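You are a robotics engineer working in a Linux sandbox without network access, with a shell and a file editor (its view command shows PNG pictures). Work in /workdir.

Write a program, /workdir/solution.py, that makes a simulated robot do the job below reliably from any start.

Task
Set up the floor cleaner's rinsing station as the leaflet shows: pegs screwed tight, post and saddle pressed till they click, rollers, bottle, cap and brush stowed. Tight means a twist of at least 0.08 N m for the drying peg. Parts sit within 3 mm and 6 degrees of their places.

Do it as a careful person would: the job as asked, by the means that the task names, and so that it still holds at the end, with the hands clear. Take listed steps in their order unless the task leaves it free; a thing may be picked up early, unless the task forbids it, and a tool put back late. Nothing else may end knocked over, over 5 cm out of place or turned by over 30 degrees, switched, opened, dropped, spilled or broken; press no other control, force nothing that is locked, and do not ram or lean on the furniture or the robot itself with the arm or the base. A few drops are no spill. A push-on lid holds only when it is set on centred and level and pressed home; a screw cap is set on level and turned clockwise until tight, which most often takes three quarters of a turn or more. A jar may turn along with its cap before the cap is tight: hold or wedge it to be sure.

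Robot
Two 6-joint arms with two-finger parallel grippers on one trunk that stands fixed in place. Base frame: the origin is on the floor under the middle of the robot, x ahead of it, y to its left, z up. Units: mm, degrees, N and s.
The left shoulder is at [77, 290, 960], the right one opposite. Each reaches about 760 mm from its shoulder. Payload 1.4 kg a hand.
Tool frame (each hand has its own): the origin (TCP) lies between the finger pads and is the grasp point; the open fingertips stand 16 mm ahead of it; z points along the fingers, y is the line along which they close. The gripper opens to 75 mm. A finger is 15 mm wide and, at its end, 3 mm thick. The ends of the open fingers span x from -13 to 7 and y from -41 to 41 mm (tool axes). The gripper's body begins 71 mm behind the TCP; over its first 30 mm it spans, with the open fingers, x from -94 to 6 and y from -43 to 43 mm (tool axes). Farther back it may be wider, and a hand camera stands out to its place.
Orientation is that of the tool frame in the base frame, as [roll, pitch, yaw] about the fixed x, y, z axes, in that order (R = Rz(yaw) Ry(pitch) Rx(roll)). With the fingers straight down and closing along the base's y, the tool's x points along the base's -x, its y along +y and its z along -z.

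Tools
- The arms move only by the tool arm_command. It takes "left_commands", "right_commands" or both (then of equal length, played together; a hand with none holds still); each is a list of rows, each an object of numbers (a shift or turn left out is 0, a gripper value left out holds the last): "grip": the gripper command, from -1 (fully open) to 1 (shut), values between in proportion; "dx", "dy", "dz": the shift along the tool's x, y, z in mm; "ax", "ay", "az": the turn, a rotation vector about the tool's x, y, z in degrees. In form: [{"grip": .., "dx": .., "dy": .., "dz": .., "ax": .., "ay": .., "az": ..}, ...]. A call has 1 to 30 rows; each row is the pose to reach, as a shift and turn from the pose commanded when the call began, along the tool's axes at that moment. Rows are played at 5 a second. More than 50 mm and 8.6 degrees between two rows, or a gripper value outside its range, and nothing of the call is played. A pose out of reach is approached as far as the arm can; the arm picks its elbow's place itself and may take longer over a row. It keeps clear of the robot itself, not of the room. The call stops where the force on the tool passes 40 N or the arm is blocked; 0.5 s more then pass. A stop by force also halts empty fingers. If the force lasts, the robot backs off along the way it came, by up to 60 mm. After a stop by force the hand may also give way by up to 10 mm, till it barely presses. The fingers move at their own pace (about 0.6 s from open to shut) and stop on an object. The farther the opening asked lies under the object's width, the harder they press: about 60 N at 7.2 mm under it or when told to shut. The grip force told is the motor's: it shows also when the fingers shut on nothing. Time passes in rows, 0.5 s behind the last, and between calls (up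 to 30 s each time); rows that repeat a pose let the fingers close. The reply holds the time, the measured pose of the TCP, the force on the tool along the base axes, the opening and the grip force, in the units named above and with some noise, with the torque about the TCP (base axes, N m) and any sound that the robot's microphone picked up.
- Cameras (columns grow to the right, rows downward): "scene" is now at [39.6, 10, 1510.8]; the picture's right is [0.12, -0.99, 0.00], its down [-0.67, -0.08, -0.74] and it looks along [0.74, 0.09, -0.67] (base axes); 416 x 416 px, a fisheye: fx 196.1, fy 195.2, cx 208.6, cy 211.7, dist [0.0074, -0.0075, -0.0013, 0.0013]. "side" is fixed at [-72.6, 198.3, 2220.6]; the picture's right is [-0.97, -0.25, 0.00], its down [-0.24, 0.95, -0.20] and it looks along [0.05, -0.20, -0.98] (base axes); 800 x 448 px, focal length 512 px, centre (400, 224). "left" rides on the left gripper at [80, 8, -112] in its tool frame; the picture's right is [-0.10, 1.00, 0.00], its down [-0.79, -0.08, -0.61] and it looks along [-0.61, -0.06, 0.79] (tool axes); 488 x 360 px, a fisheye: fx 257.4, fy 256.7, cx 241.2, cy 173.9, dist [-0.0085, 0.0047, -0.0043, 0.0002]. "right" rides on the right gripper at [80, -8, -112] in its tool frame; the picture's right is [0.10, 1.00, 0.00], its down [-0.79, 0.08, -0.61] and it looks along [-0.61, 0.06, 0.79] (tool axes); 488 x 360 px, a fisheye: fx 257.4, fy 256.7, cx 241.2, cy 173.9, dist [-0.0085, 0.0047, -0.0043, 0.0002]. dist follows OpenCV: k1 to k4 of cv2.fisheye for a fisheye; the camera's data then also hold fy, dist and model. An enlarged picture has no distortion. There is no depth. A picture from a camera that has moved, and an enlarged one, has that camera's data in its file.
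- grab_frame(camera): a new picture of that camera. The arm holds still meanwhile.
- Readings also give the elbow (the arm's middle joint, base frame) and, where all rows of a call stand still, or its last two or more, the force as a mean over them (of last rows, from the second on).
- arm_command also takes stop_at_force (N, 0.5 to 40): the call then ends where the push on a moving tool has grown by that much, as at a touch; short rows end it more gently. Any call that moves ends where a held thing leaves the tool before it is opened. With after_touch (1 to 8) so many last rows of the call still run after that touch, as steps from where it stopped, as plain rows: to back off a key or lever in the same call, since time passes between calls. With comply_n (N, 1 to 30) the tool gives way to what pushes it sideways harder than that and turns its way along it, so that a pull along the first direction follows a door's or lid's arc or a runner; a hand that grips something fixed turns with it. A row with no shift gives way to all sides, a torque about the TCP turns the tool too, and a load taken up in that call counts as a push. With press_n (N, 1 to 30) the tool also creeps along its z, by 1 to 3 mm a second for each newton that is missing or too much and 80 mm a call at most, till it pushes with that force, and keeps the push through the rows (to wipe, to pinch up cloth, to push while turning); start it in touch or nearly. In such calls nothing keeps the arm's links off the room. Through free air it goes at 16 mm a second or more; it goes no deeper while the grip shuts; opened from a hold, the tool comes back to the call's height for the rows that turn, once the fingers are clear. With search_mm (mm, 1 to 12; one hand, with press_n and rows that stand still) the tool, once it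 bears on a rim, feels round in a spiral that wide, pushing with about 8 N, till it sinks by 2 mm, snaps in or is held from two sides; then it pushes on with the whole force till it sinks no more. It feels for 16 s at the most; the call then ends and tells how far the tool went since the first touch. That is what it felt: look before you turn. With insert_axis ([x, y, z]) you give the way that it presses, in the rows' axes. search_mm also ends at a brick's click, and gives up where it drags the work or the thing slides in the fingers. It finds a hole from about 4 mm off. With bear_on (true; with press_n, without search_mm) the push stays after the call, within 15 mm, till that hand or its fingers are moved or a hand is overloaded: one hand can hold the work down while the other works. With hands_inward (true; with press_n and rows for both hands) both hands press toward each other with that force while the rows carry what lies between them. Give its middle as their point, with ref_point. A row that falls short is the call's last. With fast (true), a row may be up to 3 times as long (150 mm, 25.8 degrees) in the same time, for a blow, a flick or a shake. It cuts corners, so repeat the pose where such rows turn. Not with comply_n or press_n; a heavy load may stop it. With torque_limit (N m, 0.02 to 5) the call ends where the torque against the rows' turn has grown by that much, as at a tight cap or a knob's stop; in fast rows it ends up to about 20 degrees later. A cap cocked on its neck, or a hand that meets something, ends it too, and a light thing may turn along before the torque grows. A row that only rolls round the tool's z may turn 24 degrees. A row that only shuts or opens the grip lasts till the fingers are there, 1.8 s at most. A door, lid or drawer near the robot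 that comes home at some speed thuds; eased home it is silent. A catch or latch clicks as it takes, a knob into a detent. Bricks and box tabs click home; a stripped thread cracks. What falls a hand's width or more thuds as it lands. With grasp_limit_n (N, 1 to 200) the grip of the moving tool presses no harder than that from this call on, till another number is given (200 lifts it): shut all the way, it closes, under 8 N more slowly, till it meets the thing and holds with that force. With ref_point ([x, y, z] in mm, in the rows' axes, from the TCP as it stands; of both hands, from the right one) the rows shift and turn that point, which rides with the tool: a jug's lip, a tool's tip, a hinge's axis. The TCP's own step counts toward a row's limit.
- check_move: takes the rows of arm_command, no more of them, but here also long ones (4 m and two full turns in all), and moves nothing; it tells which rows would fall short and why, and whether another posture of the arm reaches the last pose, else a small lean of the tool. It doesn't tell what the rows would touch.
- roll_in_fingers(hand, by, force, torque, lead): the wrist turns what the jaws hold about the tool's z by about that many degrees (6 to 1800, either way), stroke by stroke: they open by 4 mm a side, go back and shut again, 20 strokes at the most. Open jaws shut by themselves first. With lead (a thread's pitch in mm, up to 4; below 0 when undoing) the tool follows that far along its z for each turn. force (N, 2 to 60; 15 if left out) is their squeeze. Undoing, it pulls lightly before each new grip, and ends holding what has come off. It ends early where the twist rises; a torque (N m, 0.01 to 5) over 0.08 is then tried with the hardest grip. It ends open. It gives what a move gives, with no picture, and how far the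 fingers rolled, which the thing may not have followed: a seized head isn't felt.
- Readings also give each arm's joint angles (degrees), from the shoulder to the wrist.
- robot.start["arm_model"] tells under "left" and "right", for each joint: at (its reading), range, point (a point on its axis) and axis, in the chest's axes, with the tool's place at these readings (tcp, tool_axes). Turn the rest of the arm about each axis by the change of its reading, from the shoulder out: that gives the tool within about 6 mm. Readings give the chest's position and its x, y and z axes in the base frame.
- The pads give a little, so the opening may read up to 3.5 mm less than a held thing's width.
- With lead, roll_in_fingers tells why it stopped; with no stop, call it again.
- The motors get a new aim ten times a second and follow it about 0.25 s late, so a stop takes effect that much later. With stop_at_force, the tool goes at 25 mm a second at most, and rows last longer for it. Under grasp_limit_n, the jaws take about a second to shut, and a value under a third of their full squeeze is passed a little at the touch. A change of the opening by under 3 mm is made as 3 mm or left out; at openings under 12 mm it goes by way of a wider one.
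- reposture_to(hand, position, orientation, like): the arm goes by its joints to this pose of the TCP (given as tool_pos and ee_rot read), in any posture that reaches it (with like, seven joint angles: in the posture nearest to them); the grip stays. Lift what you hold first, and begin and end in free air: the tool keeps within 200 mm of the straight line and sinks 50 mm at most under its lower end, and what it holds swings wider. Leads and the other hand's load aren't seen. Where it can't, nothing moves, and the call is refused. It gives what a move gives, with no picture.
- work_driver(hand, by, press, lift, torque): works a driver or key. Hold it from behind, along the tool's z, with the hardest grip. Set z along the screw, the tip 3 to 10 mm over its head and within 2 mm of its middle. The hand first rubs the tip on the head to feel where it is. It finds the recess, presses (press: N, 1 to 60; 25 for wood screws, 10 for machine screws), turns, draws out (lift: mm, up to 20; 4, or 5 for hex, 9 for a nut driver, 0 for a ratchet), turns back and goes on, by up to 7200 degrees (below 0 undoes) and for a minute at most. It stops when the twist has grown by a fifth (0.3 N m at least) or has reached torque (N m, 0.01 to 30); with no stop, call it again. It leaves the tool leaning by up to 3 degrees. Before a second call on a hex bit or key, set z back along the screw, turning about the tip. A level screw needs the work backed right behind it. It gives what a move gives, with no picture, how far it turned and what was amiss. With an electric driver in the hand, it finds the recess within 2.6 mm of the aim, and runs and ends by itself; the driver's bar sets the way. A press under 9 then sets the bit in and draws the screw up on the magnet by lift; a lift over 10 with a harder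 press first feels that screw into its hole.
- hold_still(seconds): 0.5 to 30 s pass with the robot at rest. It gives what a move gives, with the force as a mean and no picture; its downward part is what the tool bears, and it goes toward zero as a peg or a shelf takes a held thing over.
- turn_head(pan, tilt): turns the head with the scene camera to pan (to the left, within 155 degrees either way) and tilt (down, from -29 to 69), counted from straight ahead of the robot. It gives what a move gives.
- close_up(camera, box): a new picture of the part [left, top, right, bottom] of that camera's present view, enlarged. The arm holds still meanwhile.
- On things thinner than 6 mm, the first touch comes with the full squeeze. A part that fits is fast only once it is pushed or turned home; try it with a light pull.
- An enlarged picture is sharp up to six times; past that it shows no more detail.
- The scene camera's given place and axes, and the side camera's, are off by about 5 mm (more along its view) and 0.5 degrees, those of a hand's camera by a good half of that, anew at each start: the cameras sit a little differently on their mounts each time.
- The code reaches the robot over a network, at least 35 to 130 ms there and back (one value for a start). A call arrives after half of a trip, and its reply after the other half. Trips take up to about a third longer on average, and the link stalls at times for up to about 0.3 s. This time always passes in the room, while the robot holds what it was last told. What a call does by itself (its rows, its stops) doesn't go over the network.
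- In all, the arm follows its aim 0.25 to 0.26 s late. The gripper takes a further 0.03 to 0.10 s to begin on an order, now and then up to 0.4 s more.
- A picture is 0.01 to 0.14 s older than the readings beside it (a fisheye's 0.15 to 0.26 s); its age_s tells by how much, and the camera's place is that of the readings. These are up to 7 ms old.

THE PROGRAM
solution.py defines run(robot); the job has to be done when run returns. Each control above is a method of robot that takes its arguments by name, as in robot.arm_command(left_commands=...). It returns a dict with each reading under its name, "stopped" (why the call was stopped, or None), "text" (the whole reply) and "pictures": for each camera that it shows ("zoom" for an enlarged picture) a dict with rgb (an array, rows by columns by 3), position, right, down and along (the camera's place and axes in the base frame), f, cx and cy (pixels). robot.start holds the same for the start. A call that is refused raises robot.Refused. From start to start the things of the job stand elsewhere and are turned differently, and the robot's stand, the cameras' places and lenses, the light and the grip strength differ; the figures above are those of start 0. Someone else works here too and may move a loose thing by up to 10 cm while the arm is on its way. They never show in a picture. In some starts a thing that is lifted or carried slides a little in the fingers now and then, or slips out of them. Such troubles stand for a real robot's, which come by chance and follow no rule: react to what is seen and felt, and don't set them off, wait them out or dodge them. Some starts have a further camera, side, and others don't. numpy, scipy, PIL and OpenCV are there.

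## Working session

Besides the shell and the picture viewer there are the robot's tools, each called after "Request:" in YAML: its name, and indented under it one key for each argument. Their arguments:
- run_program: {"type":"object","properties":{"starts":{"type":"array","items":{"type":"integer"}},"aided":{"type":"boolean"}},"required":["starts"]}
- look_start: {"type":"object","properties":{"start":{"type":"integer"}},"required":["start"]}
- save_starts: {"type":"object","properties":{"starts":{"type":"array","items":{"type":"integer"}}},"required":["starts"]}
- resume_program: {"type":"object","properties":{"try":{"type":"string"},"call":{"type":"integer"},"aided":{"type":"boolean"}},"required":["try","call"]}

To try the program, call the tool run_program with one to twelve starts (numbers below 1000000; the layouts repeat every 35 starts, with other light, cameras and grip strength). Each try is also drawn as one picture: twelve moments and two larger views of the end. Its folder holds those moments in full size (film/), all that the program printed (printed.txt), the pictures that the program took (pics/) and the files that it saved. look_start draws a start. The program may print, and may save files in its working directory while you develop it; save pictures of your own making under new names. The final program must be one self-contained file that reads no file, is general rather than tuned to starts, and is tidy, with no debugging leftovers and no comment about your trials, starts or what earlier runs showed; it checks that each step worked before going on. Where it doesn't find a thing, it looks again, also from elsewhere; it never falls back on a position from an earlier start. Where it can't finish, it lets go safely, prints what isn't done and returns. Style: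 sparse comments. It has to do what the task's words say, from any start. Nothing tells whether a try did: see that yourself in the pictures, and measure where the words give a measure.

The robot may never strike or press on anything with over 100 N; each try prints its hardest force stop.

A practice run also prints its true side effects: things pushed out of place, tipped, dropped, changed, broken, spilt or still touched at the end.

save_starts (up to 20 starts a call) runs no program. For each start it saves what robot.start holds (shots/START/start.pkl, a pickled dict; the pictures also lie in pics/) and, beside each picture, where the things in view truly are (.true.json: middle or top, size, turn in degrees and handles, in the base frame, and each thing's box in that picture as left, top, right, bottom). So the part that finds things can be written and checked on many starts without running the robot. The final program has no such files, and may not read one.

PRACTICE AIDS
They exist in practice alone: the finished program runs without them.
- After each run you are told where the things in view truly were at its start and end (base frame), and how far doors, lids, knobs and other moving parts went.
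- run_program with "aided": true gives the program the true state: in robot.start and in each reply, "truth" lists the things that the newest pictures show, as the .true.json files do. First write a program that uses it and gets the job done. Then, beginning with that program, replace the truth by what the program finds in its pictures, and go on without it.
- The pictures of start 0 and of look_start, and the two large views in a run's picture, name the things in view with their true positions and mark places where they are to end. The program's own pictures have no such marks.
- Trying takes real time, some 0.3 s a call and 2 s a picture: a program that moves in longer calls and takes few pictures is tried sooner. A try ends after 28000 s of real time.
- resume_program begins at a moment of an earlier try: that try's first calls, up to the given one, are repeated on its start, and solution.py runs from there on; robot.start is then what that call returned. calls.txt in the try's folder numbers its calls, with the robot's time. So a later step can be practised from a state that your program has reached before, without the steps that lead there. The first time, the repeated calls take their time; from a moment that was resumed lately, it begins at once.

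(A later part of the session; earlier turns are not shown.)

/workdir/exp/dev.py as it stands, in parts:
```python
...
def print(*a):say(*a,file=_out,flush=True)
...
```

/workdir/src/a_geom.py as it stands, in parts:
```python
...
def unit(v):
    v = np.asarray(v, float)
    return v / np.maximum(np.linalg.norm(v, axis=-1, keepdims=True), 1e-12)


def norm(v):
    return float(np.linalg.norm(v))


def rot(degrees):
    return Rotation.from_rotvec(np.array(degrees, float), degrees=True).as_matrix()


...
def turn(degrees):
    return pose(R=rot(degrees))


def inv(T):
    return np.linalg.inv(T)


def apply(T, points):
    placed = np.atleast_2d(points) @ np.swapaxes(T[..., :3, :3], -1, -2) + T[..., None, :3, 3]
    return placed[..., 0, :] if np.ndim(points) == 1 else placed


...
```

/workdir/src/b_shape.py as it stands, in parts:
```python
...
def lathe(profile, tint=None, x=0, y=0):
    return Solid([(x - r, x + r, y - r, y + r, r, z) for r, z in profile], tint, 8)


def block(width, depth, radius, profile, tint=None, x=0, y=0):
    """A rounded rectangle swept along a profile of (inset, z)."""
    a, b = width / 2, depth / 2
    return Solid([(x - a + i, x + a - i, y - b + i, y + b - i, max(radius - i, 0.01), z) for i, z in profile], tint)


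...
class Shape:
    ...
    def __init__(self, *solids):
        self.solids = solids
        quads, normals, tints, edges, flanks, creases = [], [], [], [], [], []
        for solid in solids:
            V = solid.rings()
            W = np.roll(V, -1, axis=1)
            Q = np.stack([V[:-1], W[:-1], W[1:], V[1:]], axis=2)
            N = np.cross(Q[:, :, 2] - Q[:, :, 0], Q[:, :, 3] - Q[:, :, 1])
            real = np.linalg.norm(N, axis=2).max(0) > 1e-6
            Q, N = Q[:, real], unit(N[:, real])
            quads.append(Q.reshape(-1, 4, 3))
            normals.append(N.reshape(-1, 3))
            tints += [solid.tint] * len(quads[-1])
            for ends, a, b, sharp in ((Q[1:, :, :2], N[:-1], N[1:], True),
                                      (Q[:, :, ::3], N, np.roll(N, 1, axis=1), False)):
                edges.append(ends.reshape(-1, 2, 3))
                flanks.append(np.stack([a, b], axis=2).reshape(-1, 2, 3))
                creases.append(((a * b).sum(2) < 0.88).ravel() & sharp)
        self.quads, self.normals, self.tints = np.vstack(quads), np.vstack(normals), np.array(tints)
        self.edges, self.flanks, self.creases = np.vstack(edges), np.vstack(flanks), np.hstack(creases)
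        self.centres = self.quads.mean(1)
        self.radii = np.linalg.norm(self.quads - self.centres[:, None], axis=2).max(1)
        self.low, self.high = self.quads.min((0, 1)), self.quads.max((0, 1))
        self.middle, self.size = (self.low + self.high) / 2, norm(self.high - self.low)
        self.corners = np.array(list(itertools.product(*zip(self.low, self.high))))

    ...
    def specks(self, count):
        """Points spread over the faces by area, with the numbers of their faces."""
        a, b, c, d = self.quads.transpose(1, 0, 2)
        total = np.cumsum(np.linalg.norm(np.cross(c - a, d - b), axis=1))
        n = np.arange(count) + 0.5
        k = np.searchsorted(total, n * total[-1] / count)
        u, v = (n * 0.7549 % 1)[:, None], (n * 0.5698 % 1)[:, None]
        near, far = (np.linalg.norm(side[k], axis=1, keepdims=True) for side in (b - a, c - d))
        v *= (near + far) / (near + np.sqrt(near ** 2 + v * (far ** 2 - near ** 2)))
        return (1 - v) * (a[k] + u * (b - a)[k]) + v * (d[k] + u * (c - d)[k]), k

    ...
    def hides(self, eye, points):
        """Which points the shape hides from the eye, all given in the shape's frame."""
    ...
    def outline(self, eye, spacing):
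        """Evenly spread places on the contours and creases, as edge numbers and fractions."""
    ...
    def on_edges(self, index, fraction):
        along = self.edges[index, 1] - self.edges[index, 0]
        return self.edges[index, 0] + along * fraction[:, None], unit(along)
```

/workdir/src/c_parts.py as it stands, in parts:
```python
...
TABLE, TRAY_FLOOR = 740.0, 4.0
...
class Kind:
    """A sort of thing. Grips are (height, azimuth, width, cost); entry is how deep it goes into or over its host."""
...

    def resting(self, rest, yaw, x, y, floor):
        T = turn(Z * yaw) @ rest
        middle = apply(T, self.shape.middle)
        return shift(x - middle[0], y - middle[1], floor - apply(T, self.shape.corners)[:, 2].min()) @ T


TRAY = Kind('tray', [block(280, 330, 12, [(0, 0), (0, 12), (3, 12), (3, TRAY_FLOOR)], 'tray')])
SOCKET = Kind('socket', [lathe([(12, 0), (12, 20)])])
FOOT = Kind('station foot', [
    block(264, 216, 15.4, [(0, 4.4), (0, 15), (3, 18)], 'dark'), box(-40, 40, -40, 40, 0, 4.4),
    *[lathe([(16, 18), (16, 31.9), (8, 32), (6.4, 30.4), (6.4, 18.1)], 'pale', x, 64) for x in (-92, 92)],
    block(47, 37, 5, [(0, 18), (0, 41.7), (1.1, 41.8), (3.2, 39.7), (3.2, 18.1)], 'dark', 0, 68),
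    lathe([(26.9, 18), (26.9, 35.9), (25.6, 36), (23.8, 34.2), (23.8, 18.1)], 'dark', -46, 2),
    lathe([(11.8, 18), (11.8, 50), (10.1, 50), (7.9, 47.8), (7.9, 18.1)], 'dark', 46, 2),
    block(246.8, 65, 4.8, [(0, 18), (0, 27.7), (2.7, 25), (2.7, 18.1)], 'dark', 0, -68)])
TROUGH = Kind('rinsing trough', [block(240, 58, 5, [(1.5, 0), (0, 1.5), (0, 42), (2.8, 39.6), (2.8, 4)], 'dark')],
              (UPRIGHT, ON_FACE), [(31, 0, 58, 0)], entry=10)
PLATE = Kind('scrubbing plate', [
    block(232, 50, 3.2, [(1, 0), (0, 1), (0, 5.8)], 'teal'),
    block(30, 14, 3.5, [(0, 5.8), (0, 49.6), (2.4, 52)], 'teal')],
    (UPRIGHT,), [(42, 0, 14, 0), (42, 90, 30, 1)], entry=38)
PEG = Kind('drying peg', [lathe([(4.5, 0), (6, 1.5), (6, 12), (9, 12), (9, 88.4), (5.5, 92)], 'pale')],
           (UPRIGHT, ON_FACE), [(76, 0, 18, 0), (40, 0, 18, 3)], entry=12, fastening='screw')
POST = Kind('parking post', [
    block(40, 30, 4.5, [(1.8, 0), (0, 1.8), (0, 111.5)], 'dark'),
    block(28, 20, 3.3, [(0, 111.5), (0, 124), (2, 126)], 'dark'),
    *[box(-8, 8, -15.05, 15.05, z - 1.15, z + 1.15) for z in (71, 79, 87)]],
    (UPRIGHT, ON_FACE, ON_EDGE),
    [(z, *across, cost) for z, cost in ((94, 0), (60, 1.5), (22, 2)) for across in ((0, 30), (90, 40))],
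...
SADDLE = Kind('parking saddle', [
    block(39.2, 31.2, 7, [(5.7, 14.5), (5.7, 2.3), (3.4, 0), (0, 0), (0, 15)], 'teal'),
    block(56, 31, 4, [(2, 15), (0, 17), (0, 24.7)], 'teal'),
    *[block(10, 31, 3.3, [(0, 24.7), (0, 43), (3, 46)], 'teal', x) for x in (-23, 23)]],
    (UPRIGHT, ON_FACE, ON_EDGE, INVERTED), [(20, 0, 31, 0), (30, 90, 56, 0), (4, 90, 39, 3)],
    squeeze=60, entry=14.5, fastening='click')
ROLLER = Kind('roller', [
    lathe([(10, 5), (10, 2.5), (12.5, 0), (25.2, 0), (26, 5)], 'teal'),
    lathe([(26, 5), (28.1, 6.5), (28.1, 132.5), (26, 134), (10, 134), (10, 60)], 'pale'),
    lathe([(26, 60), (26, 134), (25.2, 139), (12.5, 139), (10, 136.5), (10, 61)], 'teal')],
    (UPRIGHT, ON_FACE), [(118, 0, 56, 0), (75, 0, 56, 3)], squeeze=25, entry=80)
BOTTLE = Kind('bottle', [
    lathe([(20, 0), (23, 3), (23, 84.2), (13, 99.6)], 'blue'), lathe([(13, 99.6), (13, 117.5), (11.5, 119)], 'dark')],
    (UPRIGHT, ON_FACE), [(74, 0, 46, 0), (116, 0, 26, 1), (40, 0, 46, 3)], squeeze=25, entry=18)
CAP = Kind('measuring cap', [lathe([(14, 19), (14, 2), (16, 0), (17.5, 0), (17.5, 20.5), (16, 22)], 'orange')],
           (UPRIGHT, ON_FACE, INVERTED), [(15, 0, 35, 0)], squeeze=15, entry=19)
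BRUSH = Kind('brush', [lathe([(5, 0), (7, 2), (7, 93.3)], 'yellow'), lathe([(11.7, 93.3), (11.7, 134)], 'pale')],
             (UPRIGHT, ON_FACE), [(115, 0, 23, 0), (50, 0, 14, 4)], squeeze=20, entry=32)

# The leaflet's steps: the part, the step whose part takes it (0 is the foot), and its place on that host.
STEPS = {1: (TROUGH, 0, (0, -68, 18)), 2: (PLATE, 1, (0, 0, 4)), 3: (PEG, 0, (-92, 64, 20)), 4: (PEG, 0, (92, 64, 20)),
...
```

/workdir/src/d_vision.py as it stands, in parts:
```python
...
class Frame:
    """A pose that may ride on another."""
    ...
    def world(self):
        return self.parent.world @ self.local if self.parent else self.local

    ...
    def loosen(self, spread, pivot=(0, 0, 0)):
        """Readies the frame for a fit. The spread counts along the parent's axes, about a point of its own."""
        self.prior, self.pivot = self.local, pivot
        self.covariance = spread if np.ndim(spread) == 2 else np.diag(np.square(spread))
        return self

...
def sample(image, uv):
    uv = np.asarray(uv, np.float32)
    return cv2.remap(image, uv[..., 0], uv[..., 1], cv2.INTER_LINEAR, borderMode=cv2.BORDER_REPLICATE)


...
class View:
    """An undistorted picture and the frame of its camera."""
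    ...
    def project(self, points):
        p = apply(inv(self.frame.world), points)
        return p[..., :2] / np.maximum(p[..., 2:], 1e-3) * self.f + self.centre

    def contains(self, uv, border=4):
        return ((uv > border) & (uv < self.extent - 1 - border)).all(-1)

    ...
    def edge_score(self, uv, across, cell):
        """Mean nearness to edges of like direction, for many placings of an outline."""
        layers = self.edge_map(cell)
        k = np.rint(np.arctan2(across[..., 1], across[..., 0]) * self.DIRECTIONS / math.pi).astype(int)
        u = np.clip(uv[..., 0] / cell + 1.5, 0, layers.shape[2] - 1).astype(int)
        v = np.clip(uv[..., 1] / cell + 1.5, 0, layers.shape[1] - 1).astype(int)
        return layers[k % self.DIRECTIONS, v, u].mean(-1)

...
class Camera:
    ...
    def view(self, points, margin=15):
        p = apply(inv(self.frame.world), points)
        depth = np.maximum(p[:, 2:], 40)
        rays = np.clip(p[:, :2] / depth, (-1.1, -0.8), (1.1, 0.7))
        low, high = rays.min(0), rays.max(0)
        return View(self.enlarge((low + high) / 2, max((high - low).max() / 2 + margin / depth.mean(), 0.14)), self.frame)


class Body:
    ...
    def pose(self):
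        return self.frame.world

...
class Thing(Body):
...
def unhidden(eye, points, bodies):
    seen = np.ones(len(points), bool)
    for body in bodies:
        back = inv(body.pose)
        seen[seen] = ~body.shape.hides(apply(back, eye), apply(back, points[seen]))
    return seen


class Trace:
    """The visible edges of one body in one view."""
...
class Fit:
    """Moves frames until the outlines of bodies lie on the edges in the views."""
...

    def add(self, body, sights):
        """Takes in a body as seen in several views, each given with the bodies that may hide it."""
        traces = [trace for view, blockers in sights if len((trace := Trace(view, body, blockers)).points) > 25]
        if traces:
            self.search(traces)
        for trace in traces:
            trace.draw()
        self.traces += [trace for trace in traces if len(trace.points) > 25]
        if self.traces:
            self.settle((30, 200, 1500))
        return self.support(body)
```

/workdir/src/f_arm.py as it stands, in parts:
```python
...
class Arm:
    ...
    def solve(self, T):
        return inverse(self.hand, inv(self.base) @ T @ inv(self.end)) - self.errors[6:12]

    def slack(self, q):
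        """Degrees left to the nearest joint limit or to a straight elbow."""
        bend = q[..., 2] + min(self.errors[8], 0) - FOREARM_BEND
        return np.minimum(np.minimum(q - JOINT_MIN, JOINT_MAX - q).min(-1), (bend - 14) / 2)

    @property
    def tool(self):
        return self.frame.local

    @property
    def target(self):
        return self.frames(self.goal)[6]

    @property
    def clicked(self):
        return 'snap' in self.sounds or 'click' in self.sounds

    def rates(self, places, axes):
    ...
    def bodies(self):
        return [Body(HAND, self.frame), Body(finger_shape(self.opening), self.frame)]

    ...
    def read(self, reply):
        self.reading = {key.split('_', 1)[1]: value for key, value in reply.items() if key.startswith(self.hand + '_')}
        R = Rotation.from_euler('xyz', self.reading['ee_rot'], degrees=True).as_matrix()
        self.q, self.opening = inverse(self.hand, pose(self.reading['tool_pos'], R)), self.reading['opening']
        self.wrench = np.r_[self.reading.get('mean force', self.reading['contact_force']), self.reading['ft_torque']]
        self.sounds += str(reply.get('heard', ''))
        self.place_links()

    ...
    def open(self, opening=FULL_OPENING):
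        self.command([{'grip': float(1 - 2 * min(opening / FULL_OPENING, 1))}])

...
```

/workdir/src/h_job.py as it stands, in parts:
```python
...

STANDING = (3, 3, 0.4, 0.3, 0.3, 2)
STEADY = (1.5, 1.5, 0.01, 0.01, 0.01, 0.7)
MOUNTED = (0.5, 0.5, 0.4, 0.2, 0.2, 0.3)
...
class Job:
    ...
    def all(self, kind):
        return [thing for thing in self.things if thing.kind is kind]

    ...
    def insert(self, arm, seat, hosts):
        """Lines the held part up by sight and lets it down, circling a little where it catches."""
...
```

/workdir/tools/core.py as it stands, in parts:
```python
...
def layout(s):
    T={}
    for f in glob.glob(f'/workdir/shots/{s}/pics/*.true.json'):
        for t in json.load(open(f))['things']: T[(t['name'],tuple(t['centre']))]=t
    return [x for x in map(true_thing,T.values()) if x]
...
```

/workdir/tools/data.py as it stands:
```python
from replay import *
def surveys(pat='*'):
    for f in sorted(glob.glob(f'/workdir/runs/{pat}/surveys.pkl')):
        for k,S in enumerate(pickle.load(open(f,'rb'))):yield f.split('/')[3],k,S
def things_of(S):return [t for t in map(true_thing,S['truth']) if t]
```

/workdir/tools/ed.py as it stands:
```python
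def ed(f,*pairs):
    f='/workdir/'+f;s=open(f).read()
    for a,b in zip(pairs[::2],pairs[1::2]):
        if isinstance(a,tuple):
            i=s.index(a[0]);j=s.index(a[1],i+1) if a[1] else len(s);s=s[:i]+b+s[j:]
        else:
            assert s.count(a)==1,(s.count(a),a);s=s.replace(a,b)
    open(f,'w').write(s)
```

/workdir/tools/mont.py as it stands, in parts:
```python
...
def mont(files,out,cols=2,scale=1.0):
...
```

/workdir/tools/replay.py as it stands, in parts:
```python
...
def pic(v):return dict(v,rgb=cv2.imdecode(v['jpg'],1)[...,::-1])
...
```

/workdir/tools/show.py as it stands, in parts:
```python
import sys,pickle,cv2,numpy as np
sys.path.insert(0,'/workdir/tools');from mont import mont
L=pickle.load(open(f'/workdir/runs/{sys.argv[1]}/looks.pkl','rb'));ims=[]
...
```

View /workdir/v/a.png

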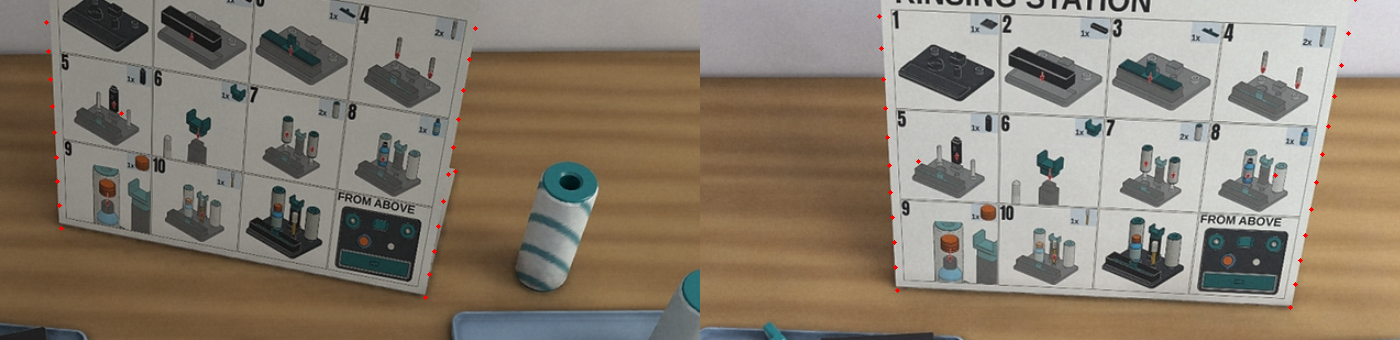

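```bash
cd /workdir; cat > src/e_detect.py <<'E'


# ---------------------------------------------------------------- finding things

# Means and spreads of warmth, greenness and brightness, as logarithms.
TINTS = {'wood': ((0.62, 0.05, 4.87), (0.09, 0.025, 0.3)), 'tray': ((-0.25, 0.0, 5.0), (0.07, 0.02, 0.3)),
         'grey': ((-0.05, -0.02, 4.36), (0.08, 0.025, 0.2)), 'dark': ((0.0, -0.01, 3.7), (0.13, 0.03, 0.35)),
         'pale': ((0.02, 0.015, 5.08), (0.09, 0.025, 0.3)), 'teal': ((-0.88, 0.41, 4.45), (0.2, 0.09, 0.35)),
         'blue': ((-0.85, 0.16, 4.85), (0.2, 0.05, 0.3)), 'orange': ((1.2, 0.02, 4.9), (0.2, 0.06, 0.3)),
         'yellow': ((1.0, 0.35, 4.7), (0.3, 0.1, 0.3))}
PATTERNS = {'pile': {'pale': 1, 'teal': 0.5}, 'label': {'blue': 1, 'pale': 0.55, 'teal': 0.55},
            'print': {'pale': 1, 'grey': 0.7, 'dark': 0.5, 'teal': 0.5}}
SHADES = [*TINTS, *PATTERNS, None]
WORKSPACE = np.array([(170, -720), (1000, 720)])
BEARINGS = unit([(math.cos(2.4 * k), math.sin(2.4 * k), math.tan(math.asin((k + 0.5) / 120 - 1))) for k in range(240)])
STANDING = (3, 3, 0.4, 0.3, 0.3, 2)
LEANING = (6, 6, 6, 7, 7, 5)


def on_table(points):
    return ((points[..., :2] > WORKSPACE[0]) & (points[..., :2] < WORKSPACE[1])).all(-1)


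def likeness(rgb, counted):
    """How well each pixel goes with each shade, under the light that best explains the counted pixels."""
    r, g, b = np.log(rgb.astype(np.float32) + 10).transpose(2, 0, 1)
    colours = np.dstack([r - b, g - (r + b) / 2, (r + g + b) / 3])

    def density(values):
        return np.array([(1 + (((values - mean) / spread) ** 2).sum(-1) / 6) ** -4.5 / spread.prod()
                         for mean, spread in np.float32(list(TINTS.values()))])

    lights = np.float32(np.mgrid[-0.3:0.31:0.04, -0.06:0.061:0.02, -0.6:0.61:0.15].reshape(3, -1).T)
    some = colours[counted][::1 + counted.sum() // 400]
    merit = np.log(density(some - lights[:, None]).sum(0) + 2).sum(1) - 10 * ((lights / (0.1, 0.03, 0.3)) ** 2).sum(1)
    shares = density(colours - lights[np.argmax(merit)])
    shares = dict(zip(TINTS, shares / (shares.sum(0) + 0.3)))
    mixed = [sum(shares[tint] * weight for tint, weight in pattern.items()) for pattern in PATTERNS.values()]
    return np.array([*shares.values(), *mixed, np.full_like(r, 0.5)])


@functools.cache
def aspect(shape, bearing):
    """A shape as seen from one side: its area, points on its faces with their shades, and points along its edges."""
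    eye = shape.middle + 850 * BEARINGS[bearing]
    points, faces = shape.specks(700)
    weights = np.maximum((unit(eye - points) * shape.normals[faces]).sum(1), 0) * ~shape.hides(eye, points)
    k = np.searchsorted(np.cumsum(weights), (np.arange(96) + 0.5) / 96 * weights.sum())
    marks, tangents = shape.on_edges(*shape.outline(eye, shape.size / 70))
    j = np.flatnonzero(~shape.hides(eye, marks))
    j = j[np.arange(128) * len(j) // 128]
    return (weights.mean() * 4, np.float32(points[k]), [SHADES.index(tint) for tint in shape.tints[faces[k]]],
            np.float32(marks[j]), np.float32(marks[j] + tangents[j]))


class Evidence:
    """A view's colours, set against what the known things and the table would show."""

    def __init__(self, view, bodies):
        self.view, self.bodies, self.eye = view, [], view.frame.world[:3, 3]
        self.cell = max(2, round(2 * view.f / norm(view.spot(view.centre, TABLE) - self.eye)))
        rgb = cv2.resize(view.rgb, None, fx=1 / self.cell, fy=1 / self.cell, interpolation=cv2.INTER_AREA)
        self.pixels = (np.indices(rgb.shape[1::-1]).T + 0.5) * self.cell - 0.5
        self.table = on_table(view.spot(self.pixels, TABLE))
        self.likeness = likeness(rgb, self.table)
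        self.reset(bodies)

    def cells(self, uv):
        u, v = np.moveaxis((uv + 0.5) / self.cell, -1, 0)
        return np.clip(v, 0, self.table.shape[0] - 1).astype(int), np.clip(u, 0, self.table.shape[1] - 1).astype(int)

    def reset(self, bodies):
        self.bodies, self.depth, self.known = [], np.full(self.table.shape, np.inf), self.likeness[0].copy()
        for body in bodies:
            self.cover(body)

    def cover(self, body):
        points, faces = body.shape.specks(int(body.shape.area / 2))
        points = apply(body.pose, points)
        uv, depth = self.view.project(points), np.linalg.norm(points - self.eye, axis=1)
        v, u = self.cells(uv)
        k = np.flatnonzero(self.view.contains(uv, 0) & (depth < self.depth[v, u]))
        k = k[np.argsort(-depth[k])]
        shades = np.array([SHADES.index(tint) for tint in body.shape.tints])[faces[k]]
        self.depth[v[k], u[k]], self.known[v[k], u[k]] = depth[k], self.likeness[shades, v[k], u[k]]
        self.bodies.append(body)

    def score(self, shape, poses, blur):
        """For each pose: the share in view, the colour that it explains, and the nearness of its outline to edges."""
        bearings = np.argmax((apply(inv(poses), self.eye) - shape.middle) @ BEARINGS.T, axis=1)
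        used, index = np.unique(bearings, return_inverse=True)
        area, points, shades, marks, ahead = (np.array(v)[index] for v in zip(*(aspect(shape, b) for b in used)))
        P = np.float32(inv(self.view.frame.world) @ poses)
        points = apply(P, points)
        uv = self.view.pixels(points)
        v, u = self.cells(uv)
        seen = self.view.contains(uv, 0) & (np.linalg.norm(points, axis=2) < self.depth[v, u] + 4)
        gain = (seen * (self.likeness[shades, v, u] - np.maximum(self.known[v, u], 0.3))).mean(1) * area
        if not blur:
            return seen.mean(1), gain, 0
        uv = self.view.pixels(apply(P, marks))
        across = (self.view.pixels(apply(P, ahead)) - uv)[..., ::-1] * np.float32([1, -1])
        return seen.mean(1), gain, self.view.edge_score(uv, across, blur * self.cell // 2)

    def likely_pixels(self, shape, count, random):
        gain = self.likeness[[SHADES.index(tint) for tint in set(shape.tints) if tint]].max(0) - self.known
        width = max(1.0, np.median(shape.high - shape.low) / 8)
        weights = (cv2.GaussianBlur(np.maximum(gain, 0), (0, 0), width) * self.table).ravel().astype(float) ** 3 + 1e-12
        return self.pixels.reshape(-1, 2)[random.choice(len(weights), count, p=weights / weights.sum())]


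class Relief:
    """The height of the table and of what is known to stand on it."""
    CELL = 3

    def __init__(self, things):
        self.heights = np.full((WORKSPACE[1] - WORKSPACE[0]) // self.CELL, TABLE, np.float32)
        for thing in things:
            points = apply(thing.pose, thing.shape.specks(int(thing.shape.area / 2))[0])
            np.maximum.at(self.heights, self.cells(points), points[:, 2])
        self.heights = cv2.erode(self.heights, np.ones((3, 3)))

    def cells(self, points):
        cells = np.clip((points[..., :2] - WORKSPACE[0]) / self.CELL, 0, np.subtract(self.heights.shape, 1))
        return tuple(np.moveaxis(cells.astype(int), -1, 0))

    def clearance(self, shape, poses):
        points = apply(poses, shape.outposts)
        return (points[..., 2] - self.heights[self.cells(points)]).min(-1)


def guesses(kind, sights, relief, askew):
    """Poses that fit the pictures roughly and differ from each other, best first."""
    random, shape, first = np.random.default_rng(0), kind.shape, sights[0]

    def landed(middles, R):
        poses = pose(middles - R @ shape.middle, R)
        rays = middles - first.eye
        poses[:, :3, 3] -= rays * (relief.clearance(shape, poses) / np.minimum(rays[:, 2], -1))[:, None]
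        return poses

    def merit(poses, blur):
        scores = [sight.score(shape, poses, blur) for sight in sights]
        total = sum(gain + 2 * edges for _, gain, edges in scores) / len(sights)
        return total - 0.01 * np.abs(relief.clearance(shape, poses)) - ~on_table(apply(poses, shape.middle))

    chains = []
    for rest in kind.rests:
        count = 1200 if kind.round and abs(rest[2, 2]) > 0.5 and not askew else 4000
        yaws = random.uniform(0, 360, (count, 1)) * (count > 1200)
        R = rot(random.normal(size=(count, 3)) * (22, 22, 0) * askew) @ rot(yaws * Z) @ rest[:3, :3]
        poses = landed(first.view.spot(first.likely_pixels(shape, count, random), TABLE + 30), R)
        poses = landed(apply(poses, shape.middle), R)
        chains.append(poses[np.argsort(-merit(poses, 0))[:count // 40]])
    poses = np.vstack(chains)
    for stride, keep in ((10, 1), (7, 1), (5, 0.7), (4, 0.7), (3, 0.7), (2, 1), (1.5, 1), (1, 1)):
        steps = random.normal(size=(16, len(poses), 6)) * stride * max(0.6, shape.size / 250)
        steps[0] = 0
        steps = steps.reshape(-1, 6) * np.r_[1, 1, 0, np.array([askew, askew, 1]) * 150 / shape.size]
        tries = np.tile(poses, (16, 1, 1))
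        tries = landed(apply(tries, shape.middle) + steps[:, :3], rot(steps[:, 3:]) @ tries[:, :3, :3])
        merits = merit(tries, 8 if stride > 5 else 4 if stride > 2 else 2).reshape(16, -1)
        order = np.argsort(-merits.max(0))[:int(keep * len(poses))]
        poses = tries.reshape(16, -1, 4, 4)[merits.argmax(0)[order], order]
    chosen = []
    for T in poses:
        if all(kind.difference(T, other) > 4 + shape.size / 40 for other in chosen):
            chosen.append(T)
    return chosen[:8]


def appraise(thing, sights, spread):
    """Fits a thing to the pictures. Gives the share of it in view and how convincing it is there."""
    fit = Fit([thing.frame.loosen(spread, thing.shape.middle)])
    support = fit.add(thing, [(sight.view, sight.bodies) for sight in sights], roam=False)
    seen, gain, _ = np.sum([sight.score(thing.shape, thing.pose[None], 0)[:2] + ([0],) for sight in sights], axis=0)[:, 0]
    thing.detail = seen, gain / max(seen, 0.6), support  # DEV
    return seen, support + 0.5 * gain / max(seen, 0.6)


def find(kind, sights, things, hints=()):
    """The most convincing thing of a kind that the known things leave unexplained, and how convincing it is."""
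    relief = Relief([thing for thing in things if thing.kind not in (SOCKET, LEAFLET) and kind.grips])
    best = None, -np.inf
    for askew in (False, True)[:1 + bool(kind.grips)]:
        for T in [*guesses(kind, sights, relief, askew), *hints]:
            thing = Thing(kind, T)
            merit = appraise(thing, sights, LEANING if askew else STANDING)[1] - 0.08 * askew
            if merit > best[1]:
                best = thing, merit
        if best[1] > SURE:
            break
    return best


SURE = 0.7
E
PYTHONPATH=tools python3 - <<'E'
from ed import ed
ed('src/d_vision.py',
"""        p = apply(inv(self.frame.world), points)
        return p[..., :2] / np.maximum(p[..., 2:], 1e-3) * self.f + self.centre
""","""        return self.pixels(apply(inv(self.frame.world), points))

    def pixels(self, p):
        return p[..., :2] / np.maximum(p[..., 2:], 1e-3) * self.f + self.centre.astype(p.dtype)

    def spot(self, uv, height):
        \"\"\"Where the rays of pixels come down to a height.\"\"\"
        C = self.frame.world
        rays = (uv - self.centre) / self.f @ C[:3, :2].T + C[:3, 2]
        return C[:3, 3] + rays * (height - C[2, 3]) / np.minimum(rays[..., 2:], -1e-3)
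""",
"def add(self, body, sights):","def add(self, body, sights, roam=True):",
"        if traces:\n            self.search","        if traces and roam:\n            self.search")
ed('src/b_shape.py',
"""        a, b, c, d = self.quads.transpose(1, 0, 2)
        total = np.cumsum(np.linalg.norm(np.cross(c - a, d - b), axis=1))
        n = np.arange(count) + 0.5
        k = np.searchsorted(total, n * total[-1] / count)
""","""        a, b, c, d = self.quads.transpose(1, 0, 2)
        n = np.arange(count) + 0.5
        k = np.searchsorted(np.cumsum(self.areas), n * self.area / count)
""",
"""        self.centres = self.quads.mean(1)
""","""        diagonals = self.quads[:, 2:] - self.quads[:, :2]
        self.areas = np.linalg.norm(np.cross(diagonals[:, 0], diagonals[:, 1]), axis=1) / 2
        self.centres, self.area = self.quads.mean(1), self.areas.sum()
""")
s=open('/workdir/src/c_parts.py').read()
i,j=s.index("FOOT = Kind"),s.index("TROUGH = Kind")
s=s[:i]+s[i:j].replace("'dark'","'grey'")+s[j:]
open('/workdir/src/c_parts.py','w').write(s)
ed('src/c_parts.py',
"SOCKET = Kind('socket', [lathe([(12, 0), (12, 20)])])","SOCKET = Kind('socket', [lathe([(11, 0), (11, 20), (7.5, 20), (7.5, 0.1)], 'tray')])\nLEAFLET = Kind('leaflet', [block(420, 3, 0, [(0, 0), (0, 300)], 'print')], (turn(X * -28),))",
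"(10, 60)], 'pale')","(10, 60)], 'pile')","(13, 99.6)], 'blue')","(13, 99.6)], 'label')",
"    def resting(self","""    def difference(self, A, B):
        \"\"\"How far two poses lie apart, leaving aside turns that do not show.\"\"\"
        points = self.shape.corners * ((0, 0, 1) if self.round else 1)
        turns = self.turns if self.grips else self.turns[:1]
        return np.linalg.norm(apply(A @ turns, points) - apply(B, points), axis=2).max(1).min()

    def resting(self""",
"# The leaflet's steps","KIT = (TRAY, TRAY, FOOT, LEAFLET, PLATE, TROUGH, ROLLER, ROLLER, BOTTLE, POST, SADDLE, CAP, BRUSH, PEG, PEG)\n\n# The leaflet's steps")
ed('src/h_job.py',"STANDING = (3, 3, 0.4, 0.3, 0.3, 2)\n","")
E
cat > tools/det.py <<'E'
from data import *
from multiprocessing import Pool
def one(a):
    run,k,S=a;t0=time.time();v=View(pic(S),Frame(S['cam']));ts=things_of(S);ev=Evidence(v,[]);things=[];out=f'{run} '
    for kind in KIT:
        t,m=find(kind,[ev],things);things.append(t);ev.cover(t)
        d=min([kind.difference(x.pose,t.pose) if kind is not TRAY else norm(x.pose[:3,3]-t.pose[:3,3]) for x in ts if x.kind is kind]+[99])
        out+=f'{kind.name.split()[-1][:3]} {d:.0f}:'+'/'.join('%.0f'%(100*x) for x in t.detail[1:])+' '
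    im=v.rgb[...,::-1].copy()
    for t in things:
        for u in Trace(v,t,things).pixels():cv2.circle(im,tuple(u.round().astype(int)),1,(0,0,255),-1)
    return out+'%.0fs'%(time.time()-t0),im[100:750,150:1550]
if __name__=='__main__':
    R=Pool(2).map(one,[a for a in surveys(sys.argv[1]) if a[1]==0],1)
    for o,_ in R:print(o)
    mont([i for _,i in R[:6]],'/workdir/v/a.png',2,.55)
E
python3 tools/det.py '014*'
```

```text
014_start1 tra 99:78/56 tra 2:35/53 foo 5:58/60 lea 99:113/72 pla 4:86/68 tro 3:41/47 rol 99:31/26 rol 7:23/69 bot 5:28/67 pos 2:51/68 sad 2:35/53 cap 5:38/65 bru 5:33/62 peg 99:69/32 peg 99:74/22 17s
014_start12 tra 3:59/58 tra 99:37/58 foo 4:63/46 lea 99:118/70 pla 3:96/67 tro 2:47/55 rol 99:31/28 rol 99:30/15 bot 6:23/63 pos 3:23/63 sad 3:32/55 cap 5:32/62 bru 7:41/56 peg 99:76/25 peg 99:76/20 17s
014_start2 tra 6:61/49 tra 9:29/55 foo 8:46/59 lea 99:115/73 pla 9:76/60 tro 11:48/44 rol 99:29/34 rol 99:30/23 bot 5:46/64 pos 11:44/65 sad 10:37/54 cap 4:-3/59 bru 99:3/46 peg 99:77/50 peg 99:80/46 12s
014_start35 tra 99:68/52 tra 12:22/56 foo 11:50/64 lea 99:117/76 pla 13:83/76 tro 13:56/50 rol 99:28/22 rol 99:32/26 bot 10:22/64 pos 15:53/69 sad 14:38/54 cap 10:27/61 bru 9:36/54 peg 99:80/47 peg 99:80/39 11s
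014_start4 tra 2:67/49 tra 3:33/56 foo 4:58/55 lea 99:114/68 pla 5:81/74 tro 5:47/52 rol 99:32/23 rol 99:31/22 bot 3:39/64 pos 6:46/65 sad 6:31/49 cap 3:36/61 bru 99:53/20 peg 99:70/25 peg 99:74/28 13s
014_start5 tra 99:73/61 tra 2:30/57 foo 3:52/62 lea 99:115/79 pla 2:85/75 tro 3:44/56 rol 99:31/27 rol 99:30/28 bot 2:25/61 pos 1:31/73 sad 1:41/53 cap 3:36/69 bru 15:40/46 peg 99:78/49 peg 99:80/49 9s
014_start6 tra 99:62/53 tra 2:28/51 foo 3:54/63 lea 99:118/76 pla 2:81/73 tro 3:43/52 rol 99:30/30 rol 99:30/29 bot 4:37/64 pos 2:31/64 sad 2:38/52 cap 5:37/64 bru 7:38/62 peg 99:81/26 peg 99:79/27 10s
014_start7 tra 4:78/53 tra 99:31/58 foo 1:50/61 lea 99:117/80 pla 3:83/76 tro 3:47/52 rol 99:29/24 rol 99:31/30 bot 3:30/63 pos 3:33/67 sad 3:37/55 cap 4:34/64 bru 3:33/51 peg 99:80/46 peg 99:80/43 9s
014_start8 tra 99:55/48 tra 6:31/54 foo 8:47/59 lea 99:117/60 pla 8:79/75 tro 6:42/51 rol 99:33/28 rol 99:30/30 bot 7:32/65 pos 14:14/56 sad 7:37/49 cap 23:28/51 bru 99:31/43 peg 99:74/40 peg 99:78/28 14s
014_start9 tra 7:72/53 tra 3:32/56 foo 6:51/51 lea 99:117/77 pla 3:82/69 tro 4:47/54 rol 99:29/25 rol 99:31/27 bot 7:29/61 pos 3:46/66 sad 3:36/51 cap 6:38/63 bru 7:35/60 peg 99:69/50 peg 99:67/49 10s
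```

View /workdir/v/a.png

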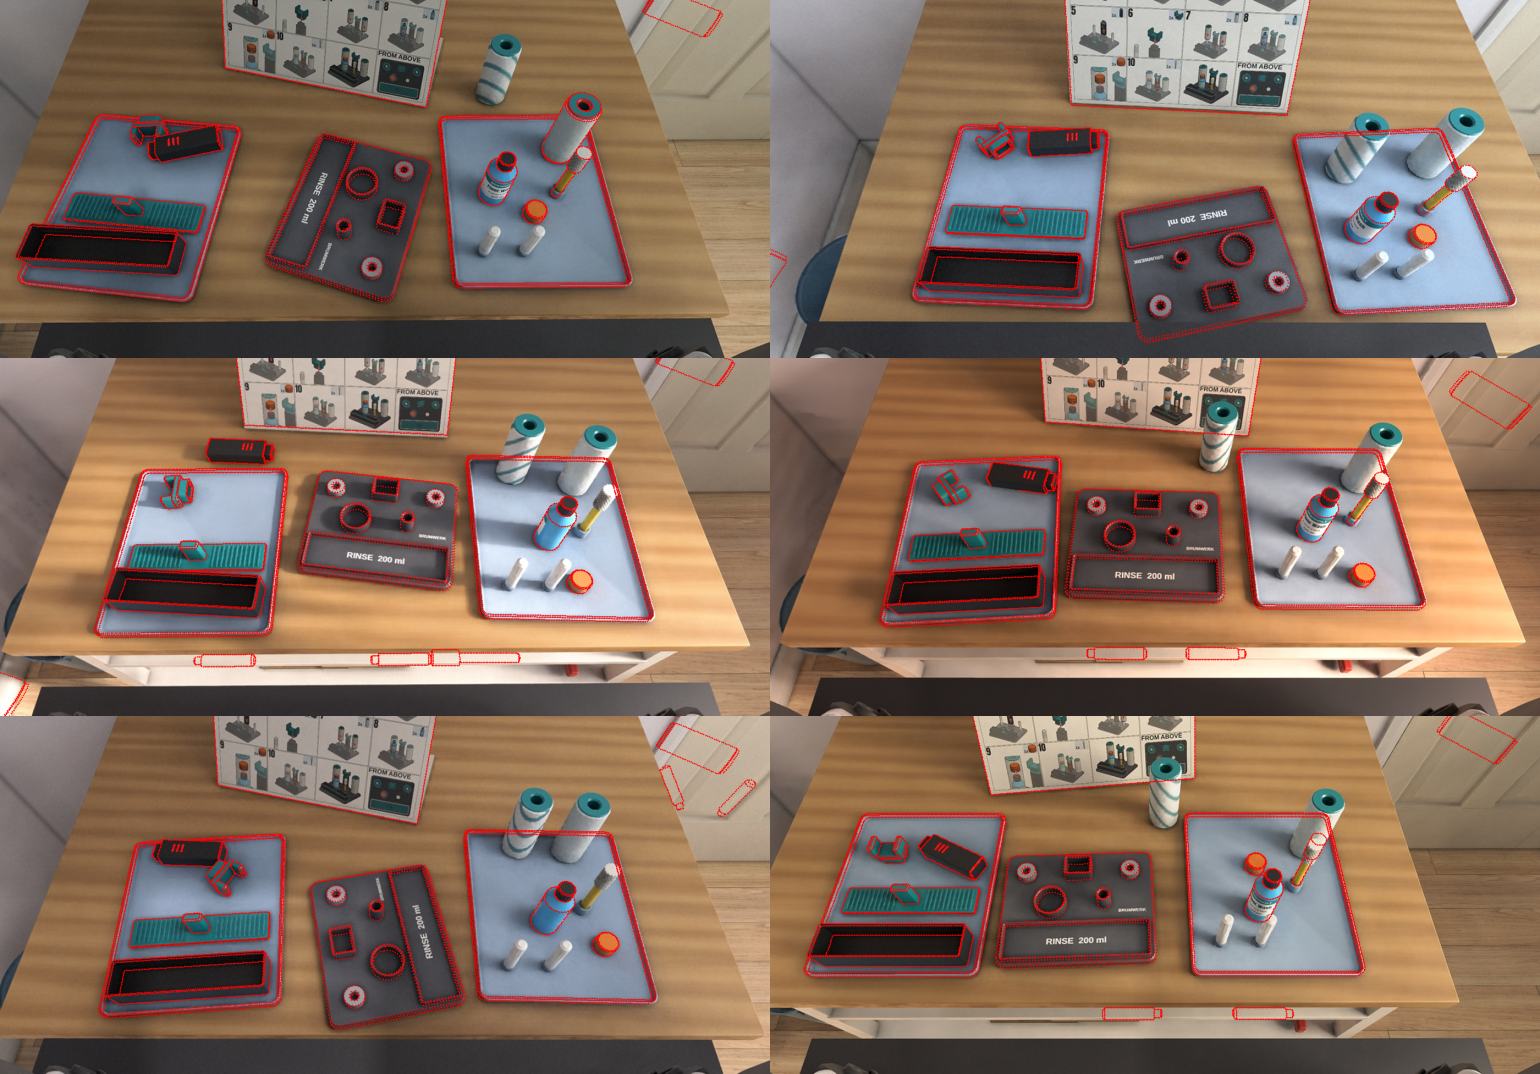

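```bash
cd /workdir; cat > /tmp/a.py <<'E'
import sys;sys.path.insert(0,'/workdir/tools')
from data import *
C=collections.defaultdict(list);ims=[]
for run,k,S in surveys():
    if k:continue
    v=View(pic(S),Frame(S['cam']));ts=things_of(S)
    fit=Fit([v.frame.loosen((4,4,6,.4,.4,.4))])
    for t in sorted(ts,key=lambda t:t.kind is not FOOT):
        if t.kind in(FOOT,TRAY,PLATE,BOTTLE):fit.add(t,[(v,ts)])
    eye=v.frame.world[:3,3]
    g=np.dstack([*np.meshgrid(np.arange(1200,100,-2.5),np.arange(900,-900,-2.5),indexing='ij'),np.full((440,720),740.)])
    im=sample(v.rgb,v.project(g))[...,::-1].copy();ims.append(im)
    f=cv2.GaussianBlur(im.astype('f4'),(0,0),1);w=np.log(f[...,2]+9)-np.log(f[...,0]+9)
    def edge(p,a,b,s):d=np.diff(p)*s;return a+np.argmax(d[a:b])+.5
    print(run,'y',[900-2.5*edge(w[r:r+20].mean(0),*a) for r in(120,170) for a in((0,200,1),(540,715,-1))],'x',[1200-2.5*edge(w[:,c:c+20].mean(1),*a) for c in(170,540) for a in((0,130,1),(350,435,-1))])
    l=np.log(cv2.GaussianBlur(v.rgb.astype('f4'),(0,0),.7)+10);F=np.dstack([l[...,0]-l[...,2],l[...,1]-(l[...,0]+l[...,2])/2,l.mean(2)])
    g=np.array(list(itertools.product(range(700,900,8),[*range(350,500,8),*range(-500,-420,8)],[740.])))
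    w=sample(F,v.project(g)[None])[0];off=np.median(w,0)-TINTS['wood'][0];C['table','wood'].append(w-off)
    for t in ts:
        Fit([t.frame.loosen(STANDING)]).add(t,[(v,ts)])
        p,f=t.shape.specks(3000);p=apply(t.pose,p);ok=(((eye-p)@t.pose[:3,:3])*t.shape.normals[f]).sum(1)>200+np.random.rand(len(p))*700;ok[ok]=unhidden(eye,p[ok],ts)
        c=sample(F,v.project(p)[None])[0]-off
        for tint in set(t.shape.tints):
            if tint:C[t.kind.name[-6:],str(tint)].append(c[ok&(t.shape.tints[f]==tint)])
for k,v in C.items():
    m=np.array([np.median(x,0) for x in v]);v=np.vstack(v);print(k,np.median(v,0),(np.percentile(v,84,0)-np.percentile(v,16,0))/2,m.min(0),m.max(0))
E
python3 /tmp/a.py
```

```text
014_start1 y [np.float64(648.75), np.float64(-548.75), np.float64(648.75), np.float64(-548.75)] x [np.float64(993.75), np.float64(186.25), np.float64(996.25), np.float64(188.75)]
014_start12 y [np.float64(498.75), np.float64(-698.75), np.float64(498.75), np.float64(-698.75)] x [np.float64(943.75), np.float64(186.25), np.float64(946.25), np.float64(186.25)]
014_start2 y [np.float64(596.25), np.float64(-598.75), np.float64(596.25), np.float64(-598.75)] x [np.float64(1041.25), np.float64(238.75), np.float64(1043.75), np.float64(238.75)]
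014_start35 y [np.float64(601.25), np.float64(-593.75), np.float64(601.25), np.float64(-593.75)] x [np.float64(1043.75), np.float64(236.25), np.float64(1041.25), np.float64(238.75)]
014_start4 y [np.float64(598.75), np.float64(-598.75), np.float64(598.75), np.float64(-598.75)] x [np.float64(993.75), np.float64(188.75), np.float64(993.75), np.float64(188.75)]
014_start5 y [np.float64(698.75), np.float64(-496.25), np.float64(698.75), np.float64(-496.25)] x [np.float64(1043.75), np.float64(236.25), np.float64(1043.75), np.float64(188.75)]
014_start6 y [np.float64(698.75), np.float64(-496.25), np.float64(698.75), np.float64(-496.25)] x [np.float64(1093.75), np.float64(286.25), np.float64(1096.25), np.float64(188.75)]
014_start7 y [np.float64(596.25), np.float64(-596.25), np.float64(596.25), np.float64(-596.25)] x [np.float64(1041.25), np.float64(238.75), np.float64(1041.25), np.float64(188.75)]
014_start8 y [np.float64(648.75), np.float64(-546.25), np.float64(646.25), np.float64(-546.25)] x [np.float64(1093.75), np.float64(286.25), np.float64(1093.75), np.float64(188.75)]
014_start9 y [np.float64(548.75), np.float64(-648.75), np.float64(548.75), np.float64(-648.75)] x [np.float64(1043.75), np.float64(236.25), np.float64(1046.25), np.float64(238.75)]
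('table', 'wood') [0.62 0.05 4.87] [0.02 0.02 0.19] [0.62 0.05 4.87] [0.62 0.05 4.87]
('n foot', 'grey') [-0.03 -0.02  4.55] [0.02 0.01 0.22] [-0.05 -0.03  4.43] [-0.02 -0.01  4.68]
('n foot', 'pale') [-0.03 -0.01  5.13] [0.01 0.01 0.34] [-0.04 -0.02  5.02] [-0.   -0.    5.36]
('trough', 'dark') [ 0.04 -0.02  3.7 ] [0.06 0.02 0.32] [ 0.02 -0.03  3.42] [ 0.09 -0.01  3.97]
(' plate', 'teal') [-0.92  0.42  4.52] [0.14 0.07 0.2 ] [-1.07  0.39  4.36] [-0.86  0.51  4.73]
('roller', 'teal') [-0.82  0.38  4.85] [0.25 0.11 0.25] [-1.01  0.36  4.76] [-0.77  0.46  4.99]
('roller', 'pile') [-0.04  0.02  5.14] [0.1  0.03 0.27] [-0.13  0.    5.03] [0.04 0.02 5.27]
('bottle', 'label') [-0.74  0.15  4.99] [0.39 0.1  0.27] [-0.86  0.11  4.91] [-0.62  0.17  5.15]
('bottle', 'dark') [ 0.01 -0.01  4.33] [0.12 0.01 0.19] [-0.03 -0.03  4.19] [ 0.03 -0.01  4.5 ]
('ng cap', 'orange') [1.03 0.05 5.08] [0.32 0.08 0.28] [0.81 0.03 4.94] [1.28 0.11 5.29]
('brush', 'yellow') [0.85 0.31 4.82] [0.6  0.17 0.16] [0.77 0.28 4.72] [0.99 0.33 4.97]
('brush', 'pale') [0.06 0.01 5.38] [0.03 0.01 0.45] [0.02 0.   5.18] [0.08 0.03 5.53]
('g post', 'dark') [ 0.03 -0.02  4.1 ] [0.1  0.01 0.11] [ 0.   -0.03  3.96] [ 0.07 -0.01  4.17]
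('saddle', 'teal') [-0.87  0.39  4.59] [0.17 0.09 0.25] [-1.02  0.37  4.42] [-0.82  0.48  4.88]
('ng peg', 'pale') [0.03 0.   5.34] [0.05 0.01 0.24] [-0.04 -0.01  5.14] [0.07 0.01 5.45]
('tray', 'tray') [-0.22  0.    5.16] [0.03 0.01 0.29] [-0.26 -0.01  4.91] [-0.19  0.01  5.44]
```

```bash
cd /workdir; PYTHONPATH=tools python3 - <<'E'
from ed import ed
ed('src/e_detect.py',
("TINTS = ","PATTERNS"),"""TINTS = {'wood': ((0.62, 0.05, 4.95), (0.08, 0.025, 0.3)), 'tray': ((-0.22, 0.0, 5.15), (0.06, 0.02, 0.3)),
         'grey': ((-0.03, -0.02, 4.55), (0.07, 0.02, 0.2)), 'dark': ((0.02, -0.02, 3.9), (0.1, 0.025, 0.3)),
         'pale': ((0.02, 0.005, 5.25), (0.08, 0.022, 0.3)), 'teal': ((-0.88, 0.41, 4.6), (0.2, 0.09, 0.3)),
         'blue': ((-0.88, 0.18, 5.0), (0.2, 0.05, 0.3)), 'orange': ((1.15, 0.04, 5.05), (0.2, 0.06, 0.3)),
         'yellow': ((1.0, 0.35, 4.8), (0.3, 0.1, 0.3))}
""",
"WORKSPACE = np.array([(170, -720), (1000, 720)])","WORKSPACE, TABLETOP = np.array([(0, -1000), (1300, 1000)]), np.array([800, 1200])",
("def on_table","def likeness"),'''def within(bounds, points):
    return ((points[..., :2] > bounds[0]) & (points[..., :2] < bounds[1])).all(-1)


''',
"@functools.cache\ndef aspect",'''def find_tabletop(view):
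    """The near right and the far left corner of the tabletop."""
    grid = np.dstack([*np.meshgrid(*(np.arange(*ends, 5.0) for ends in WORKSPACE.T), [TABLE])])
    wood = likeness(sample(view.rgb, view.project(grid)), within([(300, -500), (900, 500)], grid))[0]
    middle = grid.reshape(-1, 3)[np.argmax(cv2.blur(wood, TABLETOP // 5, borderType=cv2.BORDER_CONSTANT)), :2]
    return np.array([middle - TABLETOP / 2, middle + TABLETOP / 2])


@functools.cache
def aspect''',
"""    def __init__(self, view, bodies):
        self.view, self.bodies, self.eye = view, [], view.frame.world[:3, 3]
""","""    def __init__(self, view, tabletop, bodies):
        self.view, self.tabletop = view, tabletop
""",
"self.table = on_table(view.spot","self.table = within(tabletop, view.spot",
"    def cells(self, uv):","""    @property
    def eye(self):
        return self.view.frame.world[:3, 3]

    def cells(self, uv):""",
"""        self.bodies, self.depth, self.known = [], np.full(self.table.shape, np.inf), self.likeness[0].copy()
""","""        self.bodies, self.depth = [], np.full(self.table.shape, np.inf)
        self.known = np.where(self.table, self.likeness[0], self.likeness.max(0))
""",
"~on_table(apply","~within(first.tabletop, apply")
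ed('tools/det.py',"ev=Evidence(v,[]);things=[];out=f'{run} '","top=find_tabletop(v);ev=Evidence(v,top,[]);things=[];out=f'{run[9:]} {top[0]} '",
"ts=things_of(S);","""ts=layout(int(run.split('start')[1])%35) or things_of(S);fit=Fit([v.frame.loosen((4,4,6,.4,.4,.4))])
    for t in sorted(ts,key=lambda t:t.kind is not FOOT):
        if t.kind in(FOOT,PLATE,BOTTLE):fit.add(t,[(v,ts)])
    """)
E
python3 tools/det.py '014*'
```

```text
1 [ 190. -550.] tra 2:80/57 tra 3:38/52 foo 1:56/60 lea 99:87/72 pla 2:86/68 tro 99:31/60 rol 2:21/68 rol 99:20/72 bot 1:28/66 pos 1:52/69 sad 2:34/52 cap 0:39/63 bru 1:35/62 peg 1:41/68 peg 1:40/66 14s
12 [ 150. -700.] tra 4:54/58 tra 2:32/60 foo 1:58/52 lea 99:81/79 pla 1:96/74 tro 3:53/54 rol 1:21/67 rol 1:17/64 bot 0:24/64 pos 1:53/66 sad 2:31/55 cap 1:33/63 bru 1:37/58 peg 99:81/0 peg 1:32/63 13s
2 [ 240. -600.] tra 5:52/49 tra 2:30/57 foo 1:44/61 lea 99:96/83 pla 1:82/65 tro 3:50/54 rol 1:21/61 rol 99:26/77 bot 1:46/65 pos 1:49/69 sad 1:35/56 cap 1:15/62 bru 1:35/56 peg 1:49/53 peg 0:40/54 9s
35 [ 240. -600.] tra 3:73/50 tra 3:26/57 foo 1:49/66 lea 99:109/76 pla 1:83/76 tro 1:56/53 rol 1:13/66 rol 99:23/40 bot 1:24/64 pos 1:54/71 sad 1:39/56 cap 1:31/60 bru 1:32/54 peg 99:62/40 peg 99:81/0 13s
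4 [ 190. -600.] tra 4:65/49 tra 2:31/56 foo 1:54/53 lea 99:87/68 pla 1:82/74 tro 0:48/56 rol 99:26/80 rol 1:22/63 bot 1:42/64 pos 1:49/63 sad 1:31/51 cap 1:39/62 bru 2:35/59 peg 1:42/66 peg 1:41/63 9s
5 [ 240. -500.] tra 3:76/61 tra 3:36/57 foo 1:54/62 lea 99:107/79 pla 1:85/74 tro 1:46/56 rol 1:23/64 rol 1:19/63 bot 1:24/60 pos 1:33/72 sad 0:40/53 cap 0:40/69 bru 1:15/59 peg 0:37/57 peg 99:81/0 8s
6 [ 290. -500.] tra 4:65/53 tra 1:34/51 foo 1:52/64 lea 99:116/76 pla 1:83/73 tro 3:44/52 rol 1:17/58 rol 1:13/62 bot 1:39/65 pos 2:32/66 sad 2:37/53 cap 1:38/64 bru 1:31/61 peg 0:44/58 peg 99:81/0 11s
7 [ 240. -600.] tra 4:79/57 tra 2:32/61 foo 2:48/61 lea 99:114/84 pla 1:82/77 tro 3:46/54 rol 1:19/58 rol 99:23/55 bot 0:30/64 pos 1:39/67 sad 1:37/55 cap 2:37/60 bru 1:39/54 peg 1:42/60 peg 1:42/57 8s
8 [ 285. -550.] tra 1:64/53 tra 2:32/58 foo 2:44/62 lea 99:112/76 pla 1:80/76 tro 3:51/59 rol 1:23/65 rol 99:23/69 bot 0:34/64 pos 1:41/70 sad 1:37/52 cap 18:30/55 bru 1:38/64 peg 1:46/63 peg 0:44/66 8s
9 [ 240. -650.] tra 4:71/52 tra 2:36/51 foo 2:49/55 lea 99:110/77 pla 1:80/71 tro 1:46/52 rol 3:20/65 rol 99:27/84 bot 1:32/61 pos 1:48/66 sad 2:34/52 cap 1:41/64 bru 2:35/61 peg 99:57/37 peg 1:44/67 9s
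```

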